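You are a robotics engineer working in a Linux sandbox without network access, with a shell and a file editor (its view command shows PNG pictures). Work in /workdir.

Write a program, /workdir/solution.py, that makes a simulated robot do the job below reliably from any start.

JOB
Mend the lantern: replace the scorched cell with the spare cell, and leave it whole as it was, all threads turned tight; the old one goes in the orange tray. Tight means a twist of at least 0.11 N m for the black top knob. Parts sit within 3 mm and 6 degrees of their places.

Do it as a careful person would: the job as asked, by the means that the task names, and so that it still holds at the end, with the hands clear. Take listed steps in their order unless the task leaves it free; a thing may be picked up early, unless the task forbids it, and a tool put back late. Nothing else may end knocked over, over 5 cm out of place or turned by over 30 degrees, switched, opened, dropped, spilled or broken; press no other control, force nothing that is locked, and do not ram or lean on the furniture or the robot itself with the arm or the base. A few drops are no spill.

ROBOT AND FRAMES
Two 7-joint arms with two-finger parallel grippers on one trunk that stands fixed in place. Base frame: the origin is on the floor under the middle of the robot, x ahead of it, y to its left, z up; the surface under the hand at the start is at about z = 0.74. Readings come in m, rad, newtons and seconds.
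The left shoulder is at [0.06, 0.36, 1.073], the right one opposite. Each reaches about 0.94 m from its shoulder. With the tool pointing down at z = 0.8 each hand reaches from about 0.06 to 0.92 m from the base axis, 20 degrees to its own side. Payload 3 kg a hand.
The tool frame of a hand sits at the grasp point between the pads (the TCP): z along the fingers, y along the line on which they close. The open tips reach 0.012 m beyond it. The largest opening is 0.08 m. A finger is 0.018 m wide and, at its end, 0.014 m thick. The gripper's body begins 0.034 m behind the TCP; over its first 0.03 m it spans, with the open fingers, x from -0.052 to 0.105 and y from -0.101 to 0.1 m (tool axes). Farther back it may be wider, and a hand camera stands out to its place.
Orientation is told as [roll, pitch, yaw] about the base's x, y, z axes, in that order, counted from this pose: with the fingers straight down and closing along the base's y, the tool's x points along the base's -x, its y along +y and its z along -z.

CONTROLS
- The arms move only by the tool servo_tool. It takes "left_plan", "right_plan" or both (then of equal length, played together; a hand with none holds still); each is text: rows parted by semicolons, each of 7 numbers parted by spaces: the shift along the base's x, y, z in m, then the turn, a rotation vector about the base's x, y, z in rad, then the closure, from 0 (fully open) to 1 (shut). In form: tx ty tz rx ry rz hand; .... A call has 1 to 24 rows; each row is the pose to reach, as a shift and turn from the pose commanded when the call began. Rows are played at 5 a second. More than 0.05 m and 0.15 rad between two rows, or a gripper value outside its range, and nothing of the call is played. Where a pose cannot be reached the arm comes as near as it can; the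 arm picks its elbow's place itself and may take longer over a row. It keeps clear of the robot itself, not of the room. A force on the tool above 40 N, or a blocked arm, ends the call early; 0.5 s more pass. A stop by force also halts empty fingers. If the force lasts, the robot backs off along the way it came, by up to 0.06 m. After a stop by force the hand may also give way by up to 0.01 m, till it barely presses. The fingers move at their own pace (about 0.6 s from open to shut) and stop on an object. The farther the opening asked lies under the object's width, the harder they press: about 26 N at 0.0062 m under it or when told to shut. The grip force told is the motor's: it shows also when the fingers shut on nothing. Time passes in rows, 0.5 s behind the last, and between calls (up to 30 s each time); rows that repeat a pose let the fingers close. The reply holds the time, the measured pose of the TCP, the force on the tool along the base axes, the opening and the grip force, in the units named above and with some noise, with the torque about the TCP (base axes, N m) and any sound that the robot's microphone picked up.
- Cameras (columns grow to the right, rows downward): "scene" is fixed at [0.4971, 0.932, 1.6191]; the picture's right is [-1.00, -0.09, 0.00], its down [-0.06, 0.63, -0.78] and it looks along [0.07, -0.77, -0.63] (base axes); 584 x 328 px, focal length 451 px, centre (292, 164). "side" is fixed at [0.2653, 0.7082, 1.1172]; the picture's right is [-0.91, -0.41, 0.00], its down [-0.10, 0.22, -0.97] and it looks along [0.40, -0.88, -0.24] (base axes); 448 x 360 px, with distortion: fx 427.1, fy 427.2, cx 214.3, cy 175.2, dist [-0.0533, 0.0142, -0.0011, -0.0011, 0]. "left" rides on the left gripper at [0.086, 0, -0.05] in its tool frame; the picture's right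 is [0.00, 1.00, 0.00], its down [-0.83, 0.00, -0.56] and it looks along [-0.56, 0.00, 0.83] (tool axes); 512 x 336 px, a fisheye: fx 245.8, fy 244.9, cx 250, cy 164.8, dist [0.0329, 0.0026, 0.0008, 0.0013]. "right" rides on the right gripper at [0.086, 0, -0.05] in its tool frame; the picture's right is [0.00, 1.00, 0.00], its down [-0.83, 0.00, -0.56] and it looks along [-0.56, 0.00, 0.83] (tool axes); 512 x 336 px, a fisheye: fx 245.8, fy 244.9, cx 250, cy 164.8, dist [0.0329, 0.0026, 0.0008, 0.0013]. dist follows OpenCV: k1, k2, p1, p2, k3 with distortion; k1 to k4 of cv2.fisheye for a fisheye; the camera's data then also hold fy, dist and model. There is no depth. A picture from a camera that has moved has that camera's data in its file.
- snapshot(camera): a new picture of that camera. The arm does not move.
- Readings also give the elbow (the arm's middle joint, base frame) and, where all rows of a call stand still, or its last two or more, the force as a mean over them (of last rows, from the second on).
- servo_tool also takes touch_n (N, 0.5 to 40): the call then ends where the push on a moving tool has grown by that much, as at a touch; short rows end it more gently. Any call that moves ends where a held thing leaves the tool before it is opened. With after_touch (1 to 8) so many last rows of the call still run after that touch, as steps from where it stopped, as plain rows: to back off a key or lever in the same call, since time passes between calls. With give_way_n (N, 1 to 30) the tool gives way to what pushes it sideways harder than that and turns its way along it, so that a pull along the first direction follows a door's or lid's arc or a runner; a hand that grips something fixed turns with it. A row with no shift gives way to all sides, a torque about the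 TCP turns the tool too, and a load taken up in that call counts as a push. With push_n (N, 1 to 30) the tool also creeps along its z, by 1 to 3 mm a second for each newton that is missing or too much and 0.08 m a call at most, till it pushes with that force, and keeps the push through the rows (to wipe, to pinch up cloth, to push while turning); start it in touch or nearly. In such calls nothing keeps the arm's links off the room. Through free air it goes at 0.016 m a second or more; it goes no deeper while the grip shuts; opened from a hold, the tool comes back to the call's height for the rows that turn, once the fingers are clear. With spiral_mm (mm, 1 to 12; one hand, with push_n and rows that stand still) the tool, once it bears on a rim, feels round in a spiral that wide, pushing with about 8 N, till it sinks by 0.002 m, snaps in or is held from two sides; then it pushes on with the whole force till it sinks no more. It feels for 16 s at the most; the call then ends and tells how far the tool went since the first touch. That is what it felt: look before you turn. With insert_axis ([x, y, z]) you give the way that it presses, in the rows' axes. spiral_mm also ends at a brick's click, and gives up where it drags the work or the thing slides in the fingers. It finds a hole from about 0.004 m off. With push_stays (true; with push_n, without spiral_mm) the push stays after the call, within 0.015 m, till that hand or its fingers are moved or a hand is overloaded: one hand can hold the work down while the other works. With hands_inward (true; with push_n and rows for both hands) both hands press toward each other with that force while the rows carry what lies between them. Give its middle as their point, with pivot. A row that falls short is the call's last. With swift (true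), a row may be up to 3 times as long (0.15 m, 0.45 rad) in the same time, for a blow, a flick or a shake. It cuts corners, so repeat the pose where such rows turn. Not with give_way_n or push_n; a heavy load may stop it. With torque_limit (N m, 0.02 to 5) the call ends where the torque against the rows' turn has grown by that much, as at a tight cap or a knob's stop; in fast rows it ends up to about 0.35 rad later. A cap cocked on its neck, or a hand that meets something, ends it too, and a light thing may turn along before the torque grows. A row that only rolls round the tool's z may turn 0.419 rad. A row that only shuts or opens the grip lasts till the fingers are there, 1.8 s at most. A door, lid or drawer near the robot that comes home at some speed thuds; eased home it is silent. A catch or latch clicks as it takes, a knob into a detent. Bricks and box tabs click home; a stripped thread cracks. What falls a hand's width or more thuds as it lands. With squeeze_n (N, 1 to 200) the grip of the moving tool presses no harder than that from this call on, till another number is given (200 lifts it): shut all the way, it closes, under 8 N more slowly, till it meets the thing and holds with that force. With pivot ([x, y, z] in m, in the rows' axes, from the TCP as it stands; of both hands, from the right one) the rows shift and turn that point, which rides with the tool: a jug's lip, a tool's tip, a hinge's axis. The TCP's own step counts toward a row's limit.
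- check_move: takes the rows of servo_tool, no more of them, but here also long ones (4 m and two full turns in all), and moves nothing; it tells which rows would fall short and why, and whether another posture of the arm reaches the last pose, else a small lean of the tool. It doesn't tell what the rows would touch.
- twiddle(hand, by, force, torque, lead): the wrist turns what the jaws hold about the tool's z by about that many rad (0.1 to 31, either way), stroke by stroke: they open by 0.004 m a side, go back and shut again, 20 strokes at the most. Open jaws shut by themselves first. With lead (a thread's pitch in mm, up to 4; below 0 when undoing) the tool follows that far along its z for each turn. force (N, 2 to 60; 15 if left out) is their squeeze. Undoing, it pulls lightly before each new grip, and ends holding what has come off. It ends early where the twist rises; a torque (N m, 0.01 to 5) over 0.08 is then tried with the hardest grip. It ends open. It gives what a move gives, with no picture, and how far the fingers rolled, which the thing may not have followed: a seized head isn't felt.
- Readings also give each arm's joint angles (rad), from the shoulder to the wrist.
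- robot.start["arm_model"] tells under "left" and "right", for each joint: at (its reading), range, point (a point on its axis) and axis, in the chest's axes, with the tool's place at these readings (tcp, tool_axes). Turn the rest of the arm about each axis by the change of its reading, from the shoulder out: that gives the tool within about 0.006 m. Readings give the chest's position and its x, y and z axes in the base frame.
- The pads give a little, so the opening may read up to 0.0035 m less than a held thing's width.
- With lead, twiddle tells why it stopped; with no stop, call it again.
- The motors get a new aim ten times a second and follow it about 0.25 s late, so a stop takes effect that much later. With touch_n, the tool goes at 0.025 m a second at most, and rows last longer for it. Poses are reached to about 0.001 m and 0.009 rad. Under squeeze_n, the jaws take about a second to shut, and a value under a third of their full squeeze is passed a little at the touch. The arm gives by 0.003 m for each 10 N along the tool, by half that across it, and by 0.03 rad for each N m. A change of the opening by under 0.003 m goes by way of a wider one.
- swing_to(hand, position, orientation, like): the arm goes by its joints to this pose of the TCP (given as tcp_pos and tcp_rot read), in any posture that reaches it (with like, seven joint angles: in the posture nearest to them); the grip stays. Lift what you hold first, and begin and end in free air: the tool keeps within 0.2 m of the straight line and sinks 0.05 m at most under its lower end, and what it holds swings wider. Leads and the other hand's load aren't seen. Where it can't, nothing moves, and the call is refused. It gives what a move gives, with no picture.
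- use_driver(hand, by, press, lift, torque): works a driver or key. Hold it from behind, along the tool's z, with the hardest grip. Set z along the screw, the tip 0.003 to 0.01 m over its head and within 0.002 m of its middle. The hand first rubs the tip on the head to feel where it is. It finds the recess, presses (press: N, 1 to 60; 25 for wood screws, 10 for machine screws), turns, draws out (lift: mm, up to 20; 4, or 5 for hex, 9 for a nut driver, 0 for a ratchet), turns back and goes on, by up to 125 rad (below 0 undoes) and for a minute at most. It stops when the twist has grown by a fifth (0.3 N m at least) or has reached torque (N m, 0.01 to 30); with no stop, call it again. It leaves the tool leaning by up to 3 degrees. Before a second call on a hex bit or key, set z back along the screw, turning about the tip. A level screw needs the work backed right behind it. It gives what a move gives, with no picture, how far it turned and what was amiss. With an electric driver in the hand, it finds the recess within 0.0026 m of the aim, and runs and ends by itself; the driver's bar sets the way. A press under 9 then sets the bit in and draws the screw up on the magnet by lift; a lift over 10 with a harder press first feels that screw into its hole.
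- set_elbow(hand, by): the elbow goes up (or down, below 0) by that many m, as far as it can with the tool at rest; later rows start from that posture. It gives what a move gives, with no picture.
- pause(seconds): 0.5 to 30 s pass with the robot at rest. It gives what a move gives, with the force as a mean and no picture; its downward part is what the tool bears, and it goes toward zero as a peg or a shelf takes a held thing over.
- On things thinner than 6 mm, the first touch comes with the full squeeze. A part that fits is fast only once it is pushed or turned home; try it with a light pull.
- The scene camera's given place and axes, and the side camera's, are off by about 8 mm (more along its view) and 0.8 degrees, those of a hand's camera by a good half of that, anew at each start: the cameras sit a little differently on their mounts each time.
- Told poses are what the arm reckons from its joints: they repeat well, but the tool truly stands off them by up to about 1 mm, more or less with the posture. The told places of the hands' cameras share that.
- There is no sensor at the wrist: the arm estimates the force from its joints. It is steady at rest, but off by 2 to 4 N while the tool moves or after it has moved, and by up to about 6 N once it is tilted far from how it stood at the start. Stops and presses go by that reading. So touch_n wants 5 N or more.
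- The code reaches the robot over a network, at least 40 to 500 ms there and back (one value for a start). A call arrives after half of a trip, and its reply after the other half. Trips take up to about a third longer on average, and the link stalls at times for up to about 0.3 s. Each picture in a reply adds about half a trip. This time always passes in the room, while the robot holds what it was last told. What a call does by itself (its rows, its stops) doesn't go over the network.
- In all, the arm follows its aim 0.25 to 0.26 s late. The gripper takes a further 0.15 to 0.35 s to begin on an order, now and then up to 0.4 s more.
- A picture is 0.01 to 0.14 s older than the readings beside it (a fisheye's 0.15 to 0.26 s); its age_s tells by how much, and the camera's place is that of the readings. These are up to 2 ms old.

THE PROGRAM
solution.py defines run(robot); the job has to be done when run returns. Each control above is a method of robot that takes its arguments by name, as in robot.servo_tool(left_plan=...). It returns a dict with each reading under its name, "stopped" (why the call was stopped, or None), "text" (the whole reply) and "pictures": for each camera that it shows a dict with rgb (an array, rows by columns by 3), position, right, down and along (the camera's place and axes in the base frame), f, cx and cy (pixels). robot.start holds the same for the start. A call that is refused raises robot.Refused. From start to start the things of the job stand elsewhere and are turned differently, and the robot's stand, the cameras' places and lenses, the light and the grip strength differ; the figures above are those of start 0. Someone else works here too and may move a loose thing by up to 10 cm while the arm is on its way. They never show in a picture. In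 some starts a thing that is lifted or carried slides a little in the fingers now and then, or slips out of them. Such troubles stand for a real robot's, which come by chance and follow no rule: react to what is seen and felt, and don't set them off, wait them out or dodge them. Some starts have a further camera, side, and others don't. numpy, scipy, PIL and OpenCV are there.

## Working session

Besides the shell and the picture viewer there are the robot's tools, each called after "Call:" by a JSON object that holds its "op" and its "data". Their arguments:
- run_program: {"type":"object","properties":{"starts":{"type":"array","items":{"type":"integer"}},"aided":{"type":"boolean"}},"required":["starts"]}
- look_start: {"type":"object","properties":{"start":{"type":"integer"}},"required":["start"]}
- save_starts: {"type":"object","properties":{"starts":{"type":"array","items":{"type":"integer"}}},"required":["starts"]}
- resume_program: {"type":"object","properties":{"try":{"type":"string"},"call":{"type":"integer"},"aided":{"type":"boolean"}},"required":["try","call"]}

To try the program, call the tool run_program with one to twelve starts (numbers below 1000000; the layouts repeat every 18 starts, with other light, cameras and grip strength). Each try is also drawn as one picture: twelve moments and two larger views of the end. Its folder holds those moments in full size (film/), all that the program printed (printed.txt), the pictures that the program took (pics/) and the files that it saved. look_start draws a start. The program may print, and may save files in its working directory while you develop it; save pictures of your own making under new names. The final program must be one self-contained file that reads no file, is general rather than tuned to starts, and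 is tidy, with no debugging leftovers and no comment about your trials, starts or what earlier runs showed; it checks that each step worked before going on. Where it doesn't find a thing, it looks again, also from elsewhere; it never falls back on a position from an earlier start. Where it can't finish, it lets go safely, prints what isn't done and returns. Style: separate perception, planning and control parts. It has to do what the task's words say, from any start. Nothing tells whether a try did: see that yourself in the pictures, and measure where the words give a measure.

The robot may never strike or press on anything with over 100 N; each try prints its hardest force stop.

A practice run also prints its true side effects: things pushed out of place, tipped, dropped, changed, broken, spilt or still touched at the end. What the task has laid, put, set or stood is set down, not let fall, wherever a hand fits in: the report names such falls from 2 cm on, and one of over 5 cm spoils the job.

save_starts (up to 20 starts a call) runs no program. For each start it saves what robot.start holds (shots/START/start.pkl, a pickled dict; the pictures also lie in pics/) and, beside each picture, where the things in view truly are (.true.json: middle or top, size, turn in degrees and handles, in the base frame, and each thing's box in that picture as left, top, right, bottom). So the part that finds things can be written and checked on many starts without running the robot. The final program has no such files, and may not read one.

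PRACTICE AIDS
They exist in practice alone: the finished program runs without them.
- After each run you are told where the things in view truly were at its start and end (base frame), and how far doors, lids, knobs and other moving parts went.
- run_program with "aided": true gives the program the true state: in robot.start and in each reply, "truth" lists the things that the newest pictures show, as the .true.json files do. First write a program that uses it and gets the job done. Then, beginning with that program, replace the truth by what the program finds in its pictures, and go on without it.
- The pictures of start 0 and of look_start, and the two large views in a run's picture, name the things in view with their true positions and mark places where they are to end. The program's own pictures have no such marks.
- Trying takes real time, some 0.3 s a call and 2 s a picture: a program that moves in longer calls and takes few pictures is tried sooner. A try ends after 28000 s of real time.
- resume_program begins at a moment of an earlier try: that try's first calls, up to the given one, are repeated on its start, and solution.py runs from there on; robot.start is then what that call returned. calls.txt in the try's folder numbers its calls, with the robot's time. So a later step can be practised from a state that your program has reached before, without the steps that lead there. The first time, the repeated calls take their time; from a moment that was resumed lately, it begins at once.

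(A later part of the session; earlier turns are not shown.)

```bash
cd /workdir; ls; ls runs | tail -30; cat dev/q3.py
```

```text
crop.py
dev
ls_truth.py
mont.py
pics
pr.sh
runs
shots
solution.py
start0
topng.py
v
010_start5
011_start5
012_start5
013_start5
014_start0
014_start9
015_start1
015_start10
015_start11
015_start12
015_start13
015_start14
015_start2
015_start3
015_start4
015_start6
015_start7
015_start8
016_start14
016_start15
016_start16
016_start17
016_start18
016_start19
016_start20
016_start21
016_start25
016_start4
016_start5
016_start6
import numpy as np, cv2, pickle, math, time
from scipy.spatial.transform import Rotation as Rot
DOWN=np.diag([-1.,1.,-1.]); T=0.74
SH={'left':np.array([0.06,0.36,1.073]),'right':np.array([0.06,-0.36,1.073])}
def att(yaw,lean=0.): return Rot.from_euler('yz',[-lean,yaw]).as_matrix()@DOWN
def wrap(a): return (a+np.pi)%(2*np.pi)-np.pi
def uv(a): return np.array([np.cos(a),np.sin(a),0.])
UP=np.array([0,0,1.])
class Stop(Exception): pass
LOG=open('log.txt','w')
def print(*a): LOG.write(' '.join(map(str,a))+'\n'); LOG.flush()
class Arm:
    calls=0
    def __init__(s,robot,side):
        s.r=robot; s.side=side; s.yaw=0.; s.closure=0.; s.read(robot.start)
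    def read(s,o):
        h=s.side; s.o=o
        s.pos=np.array(o[h+'_tcp_pos'],float); s.axes=Rot.from_euler('xyz',o[h+'_tcp_rot']).as_matrix()@DOWN
        y=s.axes[:,1]; s.yaw+=wrap(math.atan2(-y[0],y[1])-s.yaw); s.lean=math.asin(-s.axes[2,0])
        s.width=o[h+'_width']; s.F=np.array(o[h+'_wrist_force']); s.Tq=np.array(o[h+'_ft_torque']); s.stopped=o.get('stopped')
    def play(s,rows,yaw=None,**k):
        Arm.calls+=1
        if Arm.calls>450: raise Stop('calls')
        o=s.r.servo_tool(**{s.side+'_plan':';'.join(' '.join('%.5f'%v for v in r) for r in rows)},**k)
        zs=[0]+[r[5] for r in rows]; s.yaw+=(min(zs)+max(zs))/2
        s.read(o)
        if 'out of reach' in o['text']: print('   REACH',s.pos)
        extra=[l for l in o['text'].split('\n') if any(w in l for w in ('sound','heard','thud','click','crack'))]
        if extra: print('   SOUND',extra)
        if s.stopped and 'touch_n' not in k: print('   STOPPED',s.stopped,s.pos)
        return o
    def move(s,pos=None,yaw=None,lean=None,width=None,step=0.03,turn=0.095,**k):
        pos=s.pos.copy() if pos is None else np.array(pos,float); yaw=s.yaw if yaw is None else yaw; lean=s.lean if lean is None else lean
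        if width is not None: s.closure=1-width/0.08
        for _ in range(8):
            p0,y0,l0=s.pos,s.yaw,s.lean
            n=max(np.linalg.norm(pos-p0)/step,math.hypot(yaw-y0,lean-l0)/turn)
            parts=int(np.ceil(max(n,1e-9)/23)); n=int(np.ceil(max(n/parts,1e-9)))
            u=np.arange(1,n+1)/n
            if 'touch_n' not in k: u=u*u*(3-2*u)
            u=np.r_[u,1.]/parts
            rows=[np.r_[(pos-p0)*f,Rot.from_matrix(att(y0+(yaw-y0)*f,l0+(lean-l0)*f)@s.axes.T).as_rotvec(),s.closure] for f in u]
            s.play(rows,yaw=y0+(yaw-y0)/parts,**k)
            if s.stopped or parts==1: break
        return not s.stopped
    def grip(s,width,**k):
        s.closure=1-width/0.08; s.play([np.r_[np.zeros(6),s.closure]],**k)
    def tip(s,local): return s.pos+s.axes@local
    def align(s,local,target,yaw,lean):
        errs=[]
        for i in range(3):
            e=target-s.tip(local); errs.append((e*1000).round(1).tolist())
            if np.linalg.norm(e[:2])<0.0004 and abs(e[2])<0.001: break
            s.play([np.r_[e,0,0,0,s.closure]])
        return errs
    def touch(s,z,f=6):
        s.move([s.pos[0],s.pos[1],z],step=0.003,touch_n=f); return s.stopped
def spheres(pos,yaw,lean,side,width=0.05):
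    A=att(yaw,lean); w=width/2
    L=[(0,sg*(w+.007),.002,.012) for sg in(-1,1)]+[(0,sg*(w+.015),-.02,.014) for sg in(-1,1)]
    L+=[(0,y,-.066,.036) for y in(-.07,-.035,0,.035,.07)]+[(.09,0,-.055,.024),(.05,0,-.065,.018),(0,0,-.13,.055),(0,0,-.2,.058)]
    L=np.array(L); C=pos+L[:,:3]@A.T
    d=SH[side]-C[-1]; d-=A[:,2]*(d@A[:,2]); d/=np.linalg.norm(d)
    return np.vstack([np.c_[C,L[:,3]],np.r_[C[-1]+.088*d,.072]])
def clearance(S,O):
    if not len(O): return 1.
    O=np.array(O); h=np.hypot(S[:,None,0]-O[:,0],S[:,None,1]-O[:,1])-O[:,2]; v=S[:,None,2]-O[:,3]
    return (np.hypot(np.maximum(h,0),np.maximum(v,0))-S[:,3:4]).min()
def reach(pos,yaw,lean,side): return np.linalg.norm(spheres(pos,yaw,lean,side)[-1,:3]-SH[side])
NAME=dict(knob='black top knob',hood='lantern hood',deck='white lamp deck',old='scorched cell',spare='spare cell',tray='orange tray',foot='green lantern foot',stand='spare cell stand',leaf='lantern leaflet')
DIM=dict(knob=(.015,.02,.015),hood=(.032,.11,.095),deck=(.026,.034,.024),old=(.009,.065,.051),spare=(.009,.065,.051))
LEAN=math.radians(35)
class Job:
    def __init__(s,robot):
        s.r=robot; s.R=Arm(robot,'right'); s.L=Arm(robot,'left'); s.n=0; s.tr={}; s.learn(robot.start); s.keep=[]; s.spot={}
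    def learn(s,o):
        t=o['truth']; t=t['things'] if isinstance(t,dict) else t
        s.seen={a['name']:a for a in t}
        for k,a in s.seen.items():
            if k in s.tr and 'centre' in a and k!='purple cell' and np.linalg.norm(np.array(a['centre'])-s.tr[k]['centre'])>0.006 and (k in (NAME['tray'],NAME['foot'],NAME['stand']) or max(s.R.closure,s.L.closure)<1): print('   MOVED',k,s.tr[k]['centre'],a['centre'],a['yaw'])
        s.tr.update(s.seen)
    def snap(s,name,arm=None,show=()):
        arm=arm or s.R
        o=s.r.snapshot(camera=arm.side); p=o['pictures'][arm.side]; s.n+=1; s.learn(o)
        pickle.dump((p,dict(truth=o['truth'],side=arm.side,pos=arm.pos,axes=arm.axes,width=arm.width,all=s.tr)),open('p%03d_%s.pkl'%(s.n,name),'wb'))
        msg=''
        for k in show:
            a=s.seen.get(NAME[k])
            if a is None: msg+=' %s unseen'%k
            elif k=='foot': msg+=' foot %s yaw %s'%(s.axis().round(4)[:2],a['yaw'])
            else: msg+=' %s %s yaw %s tilt %s inhand %s'%(k,a['centre'],a['yaw'],a.get('tilt'),(1000*arm.axes.T@(a['centre']-arm.pos)).round(1))
        if arm.closure==1 and arm.width<0.004 and not name.startswith('lost'):
            print('DROPPED at',name,arm.pos,msg)
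            arm.move([*arm.pos[:2],.98]); p=arm.pos.copy(); y=arm.yaw
            for i,d in enumerate((0,-.08)):
                arm.move(p+[d,0,0],y,0,width=.08); s.snap('lost%d'%i,arm,show=['knob','hood','deck','old','spare','foot'])
            raise Stop('dropped')
        print('t%.0f c%d p%03d %s w=%.4f F=%s'%(arm.o['t'],Arm.calls,s.n,name,arm.width,arm.F),msg)
    def c(s,k): return np.array(s.tr[NAME[k]]['centre'],float)
    def fyaw(s): return math.radians(s.tr[NAME['foot']]['yaw'])
    def axis(s):
        p=s.c('foot')+0.026*uv(s.fyaw()); p[2]=T; return p
    def obstacles(s,skip=(),lantern=True):
        O=[]
        if lantern: a=s.axis(); O+=[(a[0],a[1],.04,.885)]+[(*(a-r*uv(s.fyaw()))[:2],.016,.77) for r in(.05,.08)]
        for k in('knob','hood','deck','old','spare'):
            if k not in skip and NAME[k] in s.tr and (k=='spare' or k in s.spot): p=s.spot.get(k,s.c(k)); O.append((p[0],p[1],DIM[k][0],T+DIM[k][1]))
        if NAME['stand'] in s.tr: O.append((*s.c('stand')[:2],.036,.765))
        if 'tray' not in skip: O.append((*s.c('tray')[:2],.082,.77))
        if NAME['leaf'] in s.tr:
            y=math.radians(s.tr[NAME['leaf']]['yaw'])
            O+=[(*(s.c('leaf')+u*uv(y)+v*uv(y+np.pi/2))[:2],.012,T+.02+(v+.096)*1.6) for u in np.linspace(-.21,.21,22) for v in np.linspace(-.09,.09,10)]
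        return O
    def choose(s,k,lean=0.,both=False):
        O=s.obstacles(skip=(k,)); best=None; a=s.axis(); r,h,gz=DIM[k]
        for x in np.arange(.48,.8,.02):
            for y in np.arange(-.54,.2,.02):
                p=np.array([x,y,T+gz]); me=[(x,y,r,T+h)]
                if reach(p+.1*UP,0,lean,'right')>.62 or (both and reach(p,0,lean,'left')>.68): continue
                c=min([clearance(spheres(p,0,lean,'right',.07),O),clearance(np.array([[x,y,T,r+.02]]),O)]+[clearance(S,me) for S in s.keep])
                sc=min(c,.035)-.05*np.hypot(x-a[0],y-a[1])
                if best is None or sc>best[0]: best=(sc,c,p)
        print('spot',k,best); return best[2]
    def travel(s,arm,pos,yaw,lean,z,width=None):
        z=max(z,pos[2])
        if arm.pos[2]<z-.005: arm.move([*arm.pos[:2],z])
        arm.move([pos[0],pos[1],z],yaw,lean,width)
        if pos[2]<z-.002: arm.move(pos,yaw,lean)
    def look(s,target,yaw,lean,d,off=0.):
        A=att(yaw,lean); ray=np.array([-math.sin(.6+off),0,math.cos(.6+off)])
        return target-A@(np.array([.086,0,-.05])+d*ray)
    def pick(s,k,gz,w,z):
        R=s.R; p=s.c(k); p[2]=gz
        s.travel(R,p+.05*UP,0,0,z,width=.08); s.snap(k+'_hover',show=[k,'foot'])
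        p=s.c(k); p[2]=gz
        R.move(p+.03*UP,0,0,width=w); R.move(p,0,0); R.align(np.zeros(3),p,0,0); s.snap(k+'_around',show=[k])
        R.grip(0); s.snap(k+'_gripped',show=[k])
    def park(s,k,z,w):
        R=s.R; p=s.choose(k); R.move([*R.pos[:2],z],0,0); s.snap(k+'_lifted',show=[k,'foot'])
        s.travel(R,p+.02*UP,0,0,z); s.snap(k+'_carried',show=[k])
        print('   touch',bool(R.touch(p[2]-.008)),R.pos[2]-p[2]); R.grip(w); s.spot[k]=p; s.keep.append(spheres(p,0,0,'right',.07))
        R.move(p+.05*UP,0,0); s.snap(k+'_parked',show=[k])
    def insert(s,k,arm,target,yaw,lean,free,local):
        """target: seat of the part's base; free: height over the seat at which it first can touch"""
        print('   align',arm.align(local,target+(free+.004)*UP,yaw,lean))
        for i,(dx,dy) in enumerate([(0,0),(1,0),(-1,0),(0,1),(0,-1),(1,1),(-1,-1)]):
            if i: arm.move(arm.pos+.004*UP,yaw,lean); arm.align(local,target+(free+.004)*UP+[dx*.0012,dy*.0012,0],yaw,lean)
            st=arm.touch(arm.pos[2]-free-.009); h=arm.tip(local)[2]-target[2]
            print('   insert',k,(dx,dy),bool(st),'h %.1f'%(h*1e3),'xy',((arm.tip(local)-target)[:2]*1e3).round(1),arm.F)
            if h<(.003 if k!='knob' else .1): return True
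        return False
    def stroke(s,a,press,lead=0.,opening=.04,back=True,rate=.4,**k):
        R=s.R; n=int(np.ceil(abs(a)/rate)); g=1-opening/.08
        rows=[[0,0,0,0,0,0,1],[0,0,-press,0,0,0,1]]+[[0,0,-press,0,0,a*i/n,1] for i in range(1,n+1)]
        if back: rows+=[[0,0,lead,0,0,a,1],[0,0,lead,0,0,a,g]]+[[0,0,lead,0,0,a*(n-i)/n,g] for i in range(1,n+1)]
        else: rows+=[[0,0,lead,0,0,a,1]]
        R.closure=g if back else 1
        R.play(np.array(rows,float),yaw=R.yaw+(0 if back else a),**k)
    def cellpose(s,c,az): return np.array([c[0],c[1],c[2]+.0325-.014])+.003*uv(az),wrap(az-np.pi)
    def pick_cell(s,k,arm,az,z):
        p,yaw=s.cellpose(s.c(k),az)
        s.travel(arm,p+.05*UP+.03*uv(az),yaw,LEAN,z,width=.032 if arm is s.R and k=='old' else .05); s.snap(k+'_hover',arm,show=[k,'foot'])
        p,yaw=s.cellpose(s.c(k),az)
        arm.move(p+.025*UP+.005*uv(az),yaw,LEAN); arm.move(p,yaw,LEAN); arm.align(np.zeros(3),p,yaw,LEAN); s.snap(k+'_around',arm,show=[k])
        arm.grip(0); s.snap(k+'_gripped',arm,show=[k])
        return arm.axes.T@(s.c(k)-.0325*UP-arm.pos)
    def best_az(s,k,side):
        O=s.obstacles(skip=(k,)); out=[]
        for az in np.radians(np.arange(100,261,10)):
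            p,yaw=s.cellpose(s.c(k),az)
            if reach(p,yaw,LEAN,side)>.7: continue
            c=min(clearance(spheres(q,yaw,LEAN,side),O) for q in(p,p+.05*UP+.03*uv(az)))
            out.append((min(c,.03)-.005*abs(az-np.pi),c,az))
        print('az',k,max(out)); return max(out)[2]
    def to_tray(s,arm):
        half=np.pi if arm is s.R else -np.pi; t=s.c('tray'); d=t-SH[arm.side]; phi=math.atan2(d[1],d[0]); L=math.radians(35)
        p=t-.018*uv(phi); p[2]=.772
        arm.move([*arm.pos[:2],.96]); mid=p-.1*uv(phi); mid[2]=.98
        arm.move(mid,phi,0); s.snap('tray_look',arm,show=['old','tray']); arm.move(mid,phi+half,0)
        t=s.c('tray'); p=t-.018*uv(phi); p[2]=.772
        arm.move(p+.1*UP,phi+half,-L); s.snap('tray_over',arm,show=['old','tray'])
        arm.move(p+.02*UP); print('   touch',arm.touch(.767),arm.pos); s.snap('tray_down',arm,show=['old'])
        arm.grip(.03); arm.move(p+.1*UP); s.snap('tray_done',arm,show=['old'])
        arm.move(mid,phi+half,0); arm.move(mid,0,0)
    def overview(s,name):
        s.travel(s.R,np.array([.56,-.18,1.08]),0,-.2,1.0); s.snap(name,show=['foot'])
    def go(s):
        R,L=s.R,s.L
        home=np.array([.42,.42,1.1]); L.move(home,0,0)
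        s.learn(s.r.snapshot(camera='scene'))
        for i,y in enumerate((-.35,0.)):
            R.move([.56,y,1.1],0,-.25); s.snap('survey%d'%i,show=['foot'])
        a=s.axis()+.08*UP
        for i,(yaw,lean,d,off) in enumerate([(-1.2,0,.22,0),(0,-.35,.2,.1),(0,.2,.2,-.1),(1.1,0,.22,-.3),(2.2,-.1,.2,.1)]):
            p=s.look(a,yaw,lean,d,off); p[2]=max(p[2],.93)
            R.move(p,yaw,lean); s.snap('calib%d'%i,show=['foot'])
        y0=-1.1; S=3.7
        p=s.c('knob'); p[2]=.8795
        R.move(p+.05*UP,y0,0,width=.05); s.snap('knob_hover',show=['knob','foot']); p=s.c('knob'); p[2]=.8795
        R.move(p,y0,0); print(R.align(np.zeros(3),p,y0,0))
        for i in range(10):
            s.stroke(S,.004 if i==0 else .001,lead=.00059)
            if i%3==0: s.snap('un%d'%i,show=['knob','foot'])
            p=s.c('knob'); p[2]=.8795+.00059*(i+1); R.align(np.zeros(3),p,y0,0)
        s.stroke(S,0,lead=.0006,back=False); s.snap('un_last',show=['knob','foot'])
        R.move(R.pos+.005*UP); s.snap('un_pull',show=['knob','foot'])
        if s.c('foot')[2]>.808: raise Stop('still on')
        R.move(R.pos+.03*UP); R.move(yaw=0)
        s.keep=[]
        for az in np.radians([100,130,160,190,220,250]):
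            p,yaw=s.cellpose(s.axis()+.017*uv(az)+.0465*UP,az); s.keep.append(spheres(p,yaw,LEAN,'right'))
        azs=s.best_az('spare','right'); p,yaw=s.cellpose(s.c('spare'),azs); s.keep.append(spheres(p,yaw,LEAN,'right'))
        t=s.c('tray'); d=t-SH['right']; phi=math.atan2(d[1],d[0]); s.keep.append(spheres(t-.018*uv(phi),phi+np.pi,-.65,'right'))
        for rows in ('0 0 0.02 0 0 0 1; 0.5 0 0 0 0 0 1; 0 0 0.02 0 0 0 1','0 0 0.02 0 0 -1.5 1; 0 0 0.02 0 0 -3 1','0 0 0.02 0 0 1 1'):
            o=s.r.check_move(right_plan=rows); print('CHECK',{k:v for k,v in o.items() if k!='truth'})
        s.park('knob',.92,.05)
        s.pick('hood',.849,.075,.92); s.park('hood',.985,.075)
        s.pick('deck',.843,.05,.92); s.park('deck',.92,.05)
        s.travel(R,s.axis()+[0.03,0,.19],0,0,.93); s.snap('cells',show=['old','foot'])
        d=s.c('old')-s.axis(); az=math.atan2(d[1],d[0]); print('SCORCHED at',(math.degrees(az-s.fyaw()))%360,'az',math.degrees(az)%360)
        slot=round((az-s.fyaw()-np.pi/6)/(2*np.pi/3))*2*np.pi/3+np.pi/6; az=(s.fyaw()+slot)%(2*np.pi)
        if not 1.6<az<4.5: raise Stop('azimuth')
        local=s.pick_cell('old',R,az,.95)
        R.move(R.pos+.045*UP); s.snap('old_lifted',show=['old','foot']); R.move(R.pos+.03*uv(az)+.02*UP)
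        if np.linalg.norm((s.c('tray')-SH['right'])[:2])<.9: s.to_tray(R)
        else:
            s.keep=[]; p=s.choose('old',LEAN,True); s.travel(R,p+.02*UP,0,LEAN,.96); s.snap('old_carried',show=['old'])
            print('   touch',R.touch(p[2]-.008)); R.grip(.04); R.move(R.pos+.05*UP); s.snap('old_parked',show=['old'])
            s.travel(R,np.array([.45,-.42,1.08]),0,0,1.0)
            s.pick_cell('old',L,s.best_az('old','left'),1.0); L.move(L.pos+.04*UP); s.snap('old_lifted',L,show=['old']); s.to_tray(L); L.move(home,0,0)
        s.overview('overview')
        local=s.pick_cell('spare',R,s.best_az('spare','right'),.97)
        R.move(R.pos+.04*UP); s.snap('spare_lifted',show=['spare'])
        def seat():
            az=s.fyaw()+slot; return s.axis()+.017*uv(az)+.014*UP,wrap(az-np.pi),az
        t,yaw,az=seat(); p=t-att(yaw,LEAN)@local
        s.travel(R,p+.045*UP+.03*uv(az),yaw,LEAN,.96); s.snap('spare_near',show=['spare','foot'])
        R.move(p+.036*UP,yaw,LEAN); s.snap('spare_over',show=['spare','foot'])
        t,yaw,az=seat(); local=R.axes.T@(s.c('spare')-.0325*UP-R.pos)
        ok=s.insert('spare',R,t,yaw,LEAN,.028,local); s.snap('spare_in',show=['spare','foot'])
        if not ok: raise Stop('cell')
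        R.grip(.03); R.move(R.pos+.03*UP+.008*uv(az)); R.move(R.pos+.03*UP+.03*uv(az)); s.snap('spare_left',show=['spare','foot'])
        for k,zs,free,w,z in(('deck',.819,.052,.05,.92),('hood',.754,.117,.075,.985),('knob',.864,.007,.05,.92)):
            s.pick(k,T+DIM[k][2],w,.95); R.move(R.pos+.03*UP); s.snap(k+'_lifted2',show=[k]); del s.spot[k]
            yaw=0 if k!='knob' else y0+S
            a=s.axis(); s.travel(R,np.array([a[0],a[1],zs+DIM[k][2]+free+.008]),yaw,0,z); s.snap(k+'_over',show=[k,'foot'])
            local=R.axes.T@(s.c(k)-DIM[k][1]/2*UP-R.pos); t=s.axis(); t[2]=zs
            if k=='hood': free=.02; R.move([*R.pos[:2],zs+DIM[k][2]+.026]); s.snap('hood_over2',show=[k,'foot'])
            ok=s.insert(k,R,t,yaw,0,free,local); s.snap(k+'_in',show=[k,'foot'])
            if not ok: raise Stop(k)
            if k!='knob': R.grip(w); R.move([*R.pos[:2],.92]); s.snap(k+'_on',show=[k,'foot'])
        def centre(yaw,z):
            p=s.c('knob'); p[2]=z; R.align(np.zeros(3),p,yaw,0)
        z=.8795+.006
        for i in range(9):
            s.stroke(-S,.001 if i else .0005,lead=-.0006); z-=.00059
            if i%2==0: s.snap('on%d'%i,show=['knob','foot'])
            centre(y0+S,z)
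        for i in range(4):
            R.grip(0); n=22
            R.play([[0,0,-.0035,0,0,0,1]]*2)
            R.play([[0,0,0,0,0,-.15*j,1] for j in range(1,n+1)],torque_limit=.22); hit=R.stopped
            print('   A',bool(hit),R.yaw,R.Tq,R.F); s.snap('A%d'%i,show=['knob','foot'])
            R.grip(.04); R.move([*R.pos[:2],.8795]); R.move(yaw=y0+S); centre(y0+S,.8795)
            if hit: break
        s.snap('B',show=['knob','foot'])
        R.grip(0); R.play([[0,0,-.0015,0,0,0,1]]*2)
        for i in range(10):
            f0=s.fyaw(); R.play([[0,0,0,0,0,-.06*j,1] for j in (1,2,2,2)]); print('   B',R.yaw,R.Tq,R.F); s.snap('tight%d'%i,show=['knob','foot'])
            if wrap(f0-s.fyaw())>.065: break
        R.grip(.06); R.move(R.pos+.06*UP); s.snap('done',show=['knob','foot']); R.move([.5,-.35,1.08],0,0); s.snap('end')
def run(robot):
    try: Job(robot).go()
    except Stop as e: print('STOP',e)
```

```bash
cd /workdir; for s in 4 6 14 18; do echo "=== $s"; tail -12 runs/016_start$s/log.txt | cut -c1-400; tail -8 runs/016_start$s/printed.txt | cut -c1-300; done
```

```text
=== 4
   align [[-0.0, 1.3, -3.0], [-0.4, -0.0, -0.6]]
   insert deck (0, 0) True h 0.1 xy [0.9 0.9] [-1.   0.4  3.1]
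t335 c141 p059 deck_in w=0.0202 F=[-1.   0.4  3.1]  deck [0.681, -0.158, 0.836] yaw -112.0 tilt 0 inhand [ 0.1 -0.6  7.7] foot [ 0.681  -0.1587] yaw -108.0
t339 c143 p060 deck_on w=0.0502 F=[-1.5 -0.1  0.3]  deck [0.681, -0.158, 0.836] yaw -112.0 tilt 0 inhand [-0.1 -0.3 84.2] foot [ 0.681  -0.1587] yaw -108.0
t344 c146 p061 hood_hover w=0.0799 F=[-0.9 -0.2  2.2]  hood [0.6, -0.361, 0.795] yaw -107.0 tilt 0 inhand [ 0.1 -0.4 89.9] foot [ 0.681  -0.1587] yaw -108.0
t349 c151 p062 hood_around w=0.0749 F=[ 0.1 -0.8  1.5]  hood [0.6, -0.361, 0.795] yaw -107.0 tilt 0 inhand [-0.7  0.7 39.6]
t352 c152 p063 hood_gripped w=0.0504 F=[ 0.2 -0.5  2. ]  hood [0.6, -0.362, 0.795] yaw -107.0 tilt 0 inhand [-0.7 -0.4 39.7]
   STOPPED stopped in row 3 (right hand): the held thing left the tool; the commanded pose is now the measured one [ 0.5996 -0.3612  0.8646]
DROPPED at hood_lifted2 [ 0.5996 -0.3612  0.8646]  hood [0.599, -0.362, 0.795] yaw -106.0 tilt 0 inhand [ 0.5 -0.7 69.6]
t357 c155 p065 lost0 w=0.0799 F=[-0.8 -1.1  1.1]  knob [0.54, -0.06, 0.75] yaw -92.0 tilt 0 inhand [ 59.1 300.1 231.3] hood [0.599, -0.362, 0.795] yaw -106.0 tilt 0 inhand [  0.2  -1.6 184.7] deck [0.681, -0.158, 0.836] yaw -112.0 tilt 0 inhand [-81.7 202.6 144.6] old [0.832, 0.174, 0.753] yaw 77.0 tilt 90 inhand [-232.9  534.2  228.9] spare [0.665, -0.154, 0.786] yaw 148.0 tilt 0 inhand [-65.8 20
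t359 c156 p066 lost1 w=0.0799 F=[-1.   0.3  1. ]  knob [0.54, -0.06, 0.75] yaw -92.0 tilt 0 inhand [-20.  301.4 228.9] hood [0.599, -0.362, 0.795] yaw -106.0 tilt 0 inhand [-79.7  -0.7 185.3] deck [0.681, -0.158, 0.836] yaw -112.0 tilt 0 inhand [-161.4  203.3  143.6] old [0.832, 0.174, 0.753] yaw 77.0 tilt 90 inhand [-311.6  535.9  225.6] spare [0.665, -0.154, 0.786] yaw 148.0 tilt 0 inhand [-145.
STOP dropped
=== 6
t225 c94 p036 old_parked w=0.0396 F=[-0.7  0.9 -0.9]  old [0.523, -0.1, 0.772] yaw -89.0 tilt 0 inhand [37.1 -0.1 57.3]
az old (np.float64(0.03), np.float64(0.04294473884293094), np.float64(3.141592653589793))
t238 c98 p037 old_hover w=0.0502 F=[1.2 1.  1. ]  old [0.523, -0.1, 0.772] yaw -89.0 tilt 0 inhand [12.6 -0.1 74.4] foot [ 0.6734 -0.0425] yaw -161.0
t243 c103 p038 old_around w=0.0502 F=[-0.4  0.8  0.9]  old [0.523, -0.1, 0.772] yaw -89.0 tilt 0 inhand [ 7.9  0.2 16.2]
t245 c104 p039 old_gripped w=0.0175 F=[-0.3  0.7  1.4]  old [0.523, -0.1, 0.773] yaw -89.0 tilt 0 inhand [ 7.4  0.1 15.4]
t246 c105 p040 old_lifted w=0.0175 F=[0.3 1.  0.1]  old [0.523, -0.099, 0.813] yaw -89.0 tilt 0 inhand [ 7.5  0.7 15.8]
   SOUND ['heard: thud']
   STOPPED stopped in row 10 (left hand): the held thing left the tool; the commanded pose is now the measured one [0.6866 0.118  0.9778]
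DROPPED at tray_look [0.6866 0.118  0.9778]  old [0.596, 0.04, 0.749] yaw -13.0 tilt 90 inhand [ 87.4 -97.2 222.6] tray [0.83, 0.124, 0.754] yaw -90.0 tilt 0 inhand [-116.5   44.6  234.8]
t254 c109 p042 lost0 w=0.0795 F=[0.3 0.6 1.6]  knob [0.56, -0.18, 0.75] yaw -129.0 tilt 0 inhand [  43.5 -321.6  229.3] hood [0.5, 0.079, 0.795] yaw -161.0 tilt 0 inhand [168.3 -86.7 184.9] deck [0.639, -0.24, 0.757] yaw -160.0 tilt 0 inhand [ -48.3 -359.3  221.9] old [0.596, 0.04, 0.749] yaw -13.0 tilt 90 inhand [ 65.2 -99.7 230.4] spare [0.659, -0.384, 0.772] yaw 90.0 tilt 0 inhand [-104.5 -493.
t256 c110 p043 lost1 w=0.0795 F=[1.  1.1 0.8]  knob [0.56, -0.18, 0.75] yaw -129.0 tilt 0 inhand [ -32.1 -299.9  228.8] hood [0.5, 0.079, 0.795] yaw -161.0 tilt 0 inhand [ 92.5 -65.1 184.1] deck [0.639, -0.24, 0.757] yaw -160.0 tilt 0 inhand [-123.9 -337.6  221.7] old [0.596, 0.04, 0.749] yaw -13.0 tilt 90 inhand [-10.4 -78.1 229.9] spare [0.659, -0.384, 0.772] yaw 90.0 tilt 0 inhand [-180.2 -471.
STOP dropped
=== 14
   align [[1.0, 1.8, -3.5], [-0.4, 0.6, 0.1], [0.2, -0.3, 0.0]]
   insert spare (0, 0) True h 0.4 xy [ 0.4 -0.1] [ 1.3 -1.4  3.1]
t274 c118 p046 spare_in w=0.0176 F=[ 1.3 -1.4  3.1]  spare [0.673, -0.182, 0.787] yaw -107.0 tilt 2 inhand [ 8.2  0.2 17.1] foot [ 0.681  -0.1662] yaw -28.0
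t278 c121 p047 spare_left w=0.0296 F=[ 1.9 -0.4  1.2]  spare [0.673, -0.181, 0.786] yaw -107.0 tilt 0 inhand [12.2  0.5 88.9] foot [ 0.681  -0.1662] yaw -28.0
t285 c124 p048 deck_hover w=0.0800 F=[ 0.2  0.3 -0.3]  deck [0.48, -0.2, 0.757] yaw -25.0 tilt 0 inhand [-0.1  0.4 56.6] foot [ 0.681  -0.1662] yaw -28.0
t291 c129 p049 deck_around w=0.0500 F=[ 0.  -1.1  1.4]  deck [0.48, -0.2, 0.757] yaw -25.0 tilt 0 inhand [-0.3 -0.4  6.8]
t293 c130 p050 deck_gripped w=0.0204 F=[-0.2 -0.8  0.5]  deck [0.48, -0.2, 0.757] yaw -25.0 tilt 0 inhand [-0.   0.   6.8]
DROPPED at deck_lifted2 [ 0.4796 -0.2001  0.7933]  deck [0.48, -0.2, 0.757] yaw -22.0 tilt 0 inhand [-0.5 -0.1 36.3]
   STOPPED stopped in row 1 (right hand): the held thing left the tool; the commanded pose is now the measured one [ 0.4796 -0.2001  0.7936]
t297 c133 p052 lost0 w=0.0796 F=[ 0.8 -0.4  1.8]  knob [0.54, -0.06, 0.75] yaw 1.0 tilt 0 inhand [-61.2 139.4  43.2] hood [0.621, -0.441, 0.795] yaw -27.0 tilt 0 inhand [-139.5 -242.3   -0.7] deck [0.48, -0.2, 0.757] yaw -22.0 tilt 0 inhand [-0.2 -0.2 36.6] old unseen spare [0.673, -0.181, 0.786] yaw -107.0 tilt 0 inhand [-193.3   17.4    7.5] foot [ 0.681  -0.1662] yaw -28.0
t298 c134 p053 lost1 w=0.0796 F=[ 1.3 -0.8  0.3]  knob [0.54, -0.06, 0.75] yaw 1.0 tilt 0 inhand [-141.5  139.4   44.2] hood [0.621, -0.441, 0.795] yaw -27.0 tilt 0 inhand [-220.3 -241.9   -2.1] deck [0.48, -0.2, 0.757] yaw -22.0 tilt 0 inhand [-80.6  -0.2  36.6] old unseen spare [0.673, -0.181, 0.786] yaw -107.0 tilt 0 inhand [-273.8   17.7    8. ] foot [ 0.681  -0.1662] yaw -28.0
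STOP dropped
=== 18
t221 c95 p036 old_parked w=0.0397 F=[0.2 0.6 0.4]  old [0.483, -0.24, 0.772] yaw -90.0 tilt 0 inhand [48.2 -0.2 76.1]
az old (np.float64(0.03), np.float64(0.04102201690624819), np.float64(3.141592653589793))
t234 c99 p037 old_hover w=0.0500 F=[2.5 2.8 1.5]  old [0.483, -0.24, 0.772] yaw -90.0 tilt 0 inhand [12.5  0.2 75.2] foot [ 0.5444 -0.1131] yaw -139.0
t239 c104 p038 old_around w=0.0500 F=[ 1.4  2.1 -1.3]  old [0.483, -0.24, 0.772] yaw -90.0 tilt 0 inhand [ 8.1 -0.  17.1]
t240 c105 p039 old_gripped w=0.0177 F=[ 1.2  1.8 -1.2]  old [0.483, -0.24, 0.772] yaw -90.0 tilt 0 inhand [ 8.1 -0.  16.9]
t242 c106 p040 old_lifted w=0.0177 F=[ 1.7  2.3 -1.5]  old [0.483, -0.24, 0.813] yaw -90.0 tilt 1 inhand [ 7.4  0.3 15.9]
   SOUND ['heard: thud']
DROPPED at tray_look [0.7153 0.2015 0.9799]  old [0.741, 0.195, 0.749] yaw -85.0 tilt 90 inhand [-25.6   0.8 231. ] tray [0.83, 0.174, 0.754] yaw -90.0 tilt 0 inhand [-117.     1.   226.4]
   STOPPED stopped in row 1 (left hand): the held thing left the tool; the commanded pose is now the measured one [0.7153 0.2014 0.98  ]
t251 c110 p042 lost0 w=0.0792 F=[ 1.4  0.9 -0.7]  knob [0.599, -0.279, 0.75] yaw -118.0 tilt 0 inhand [ 2.000e-01 -4.941e+02  2.299e+02] hood [0.501, 0.1, 0.795] yaw -139.0 tilt 0 inhand [ 184.2 -148.5  185.3] deck [0.52, -0.359, 0.757] yaw -139.0 tilt 0 inhand [  58.4 -590.3  223. ] old [0.741, 0.195, 0.749] yaw -85.0 tilt 90 inhand [-27.    0.  230.8] spare [0.67, 0.0, 0.772] yaw -13.0 tilt 0 in
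t253 c111 p043 lost1 w=0.0792 F=[ 1.1  1.6 -1.3]  knob [0.599, -0.279, 0.75] yaw -118.0 tilt 0 inhand [ -74.  -477.   230.1] hood [0.501, 0.1, 0.795] yaw -139.0 tilt 0 inhand [ 108.4 -130.6  185.1] deck [0.52, -0.359, 0.757] yaw -139.0 tilt 0 inhand [ -15.5 -573.   222.7] old [0.741, 0.195, 0.749] yaw -85.0 tilt 90 inhand [-103.2   16.9  232.2] spare [0.67, 0.0, 0.772] yaw -13.0 tilt 0 inhand [ -7
STOP dropped
```

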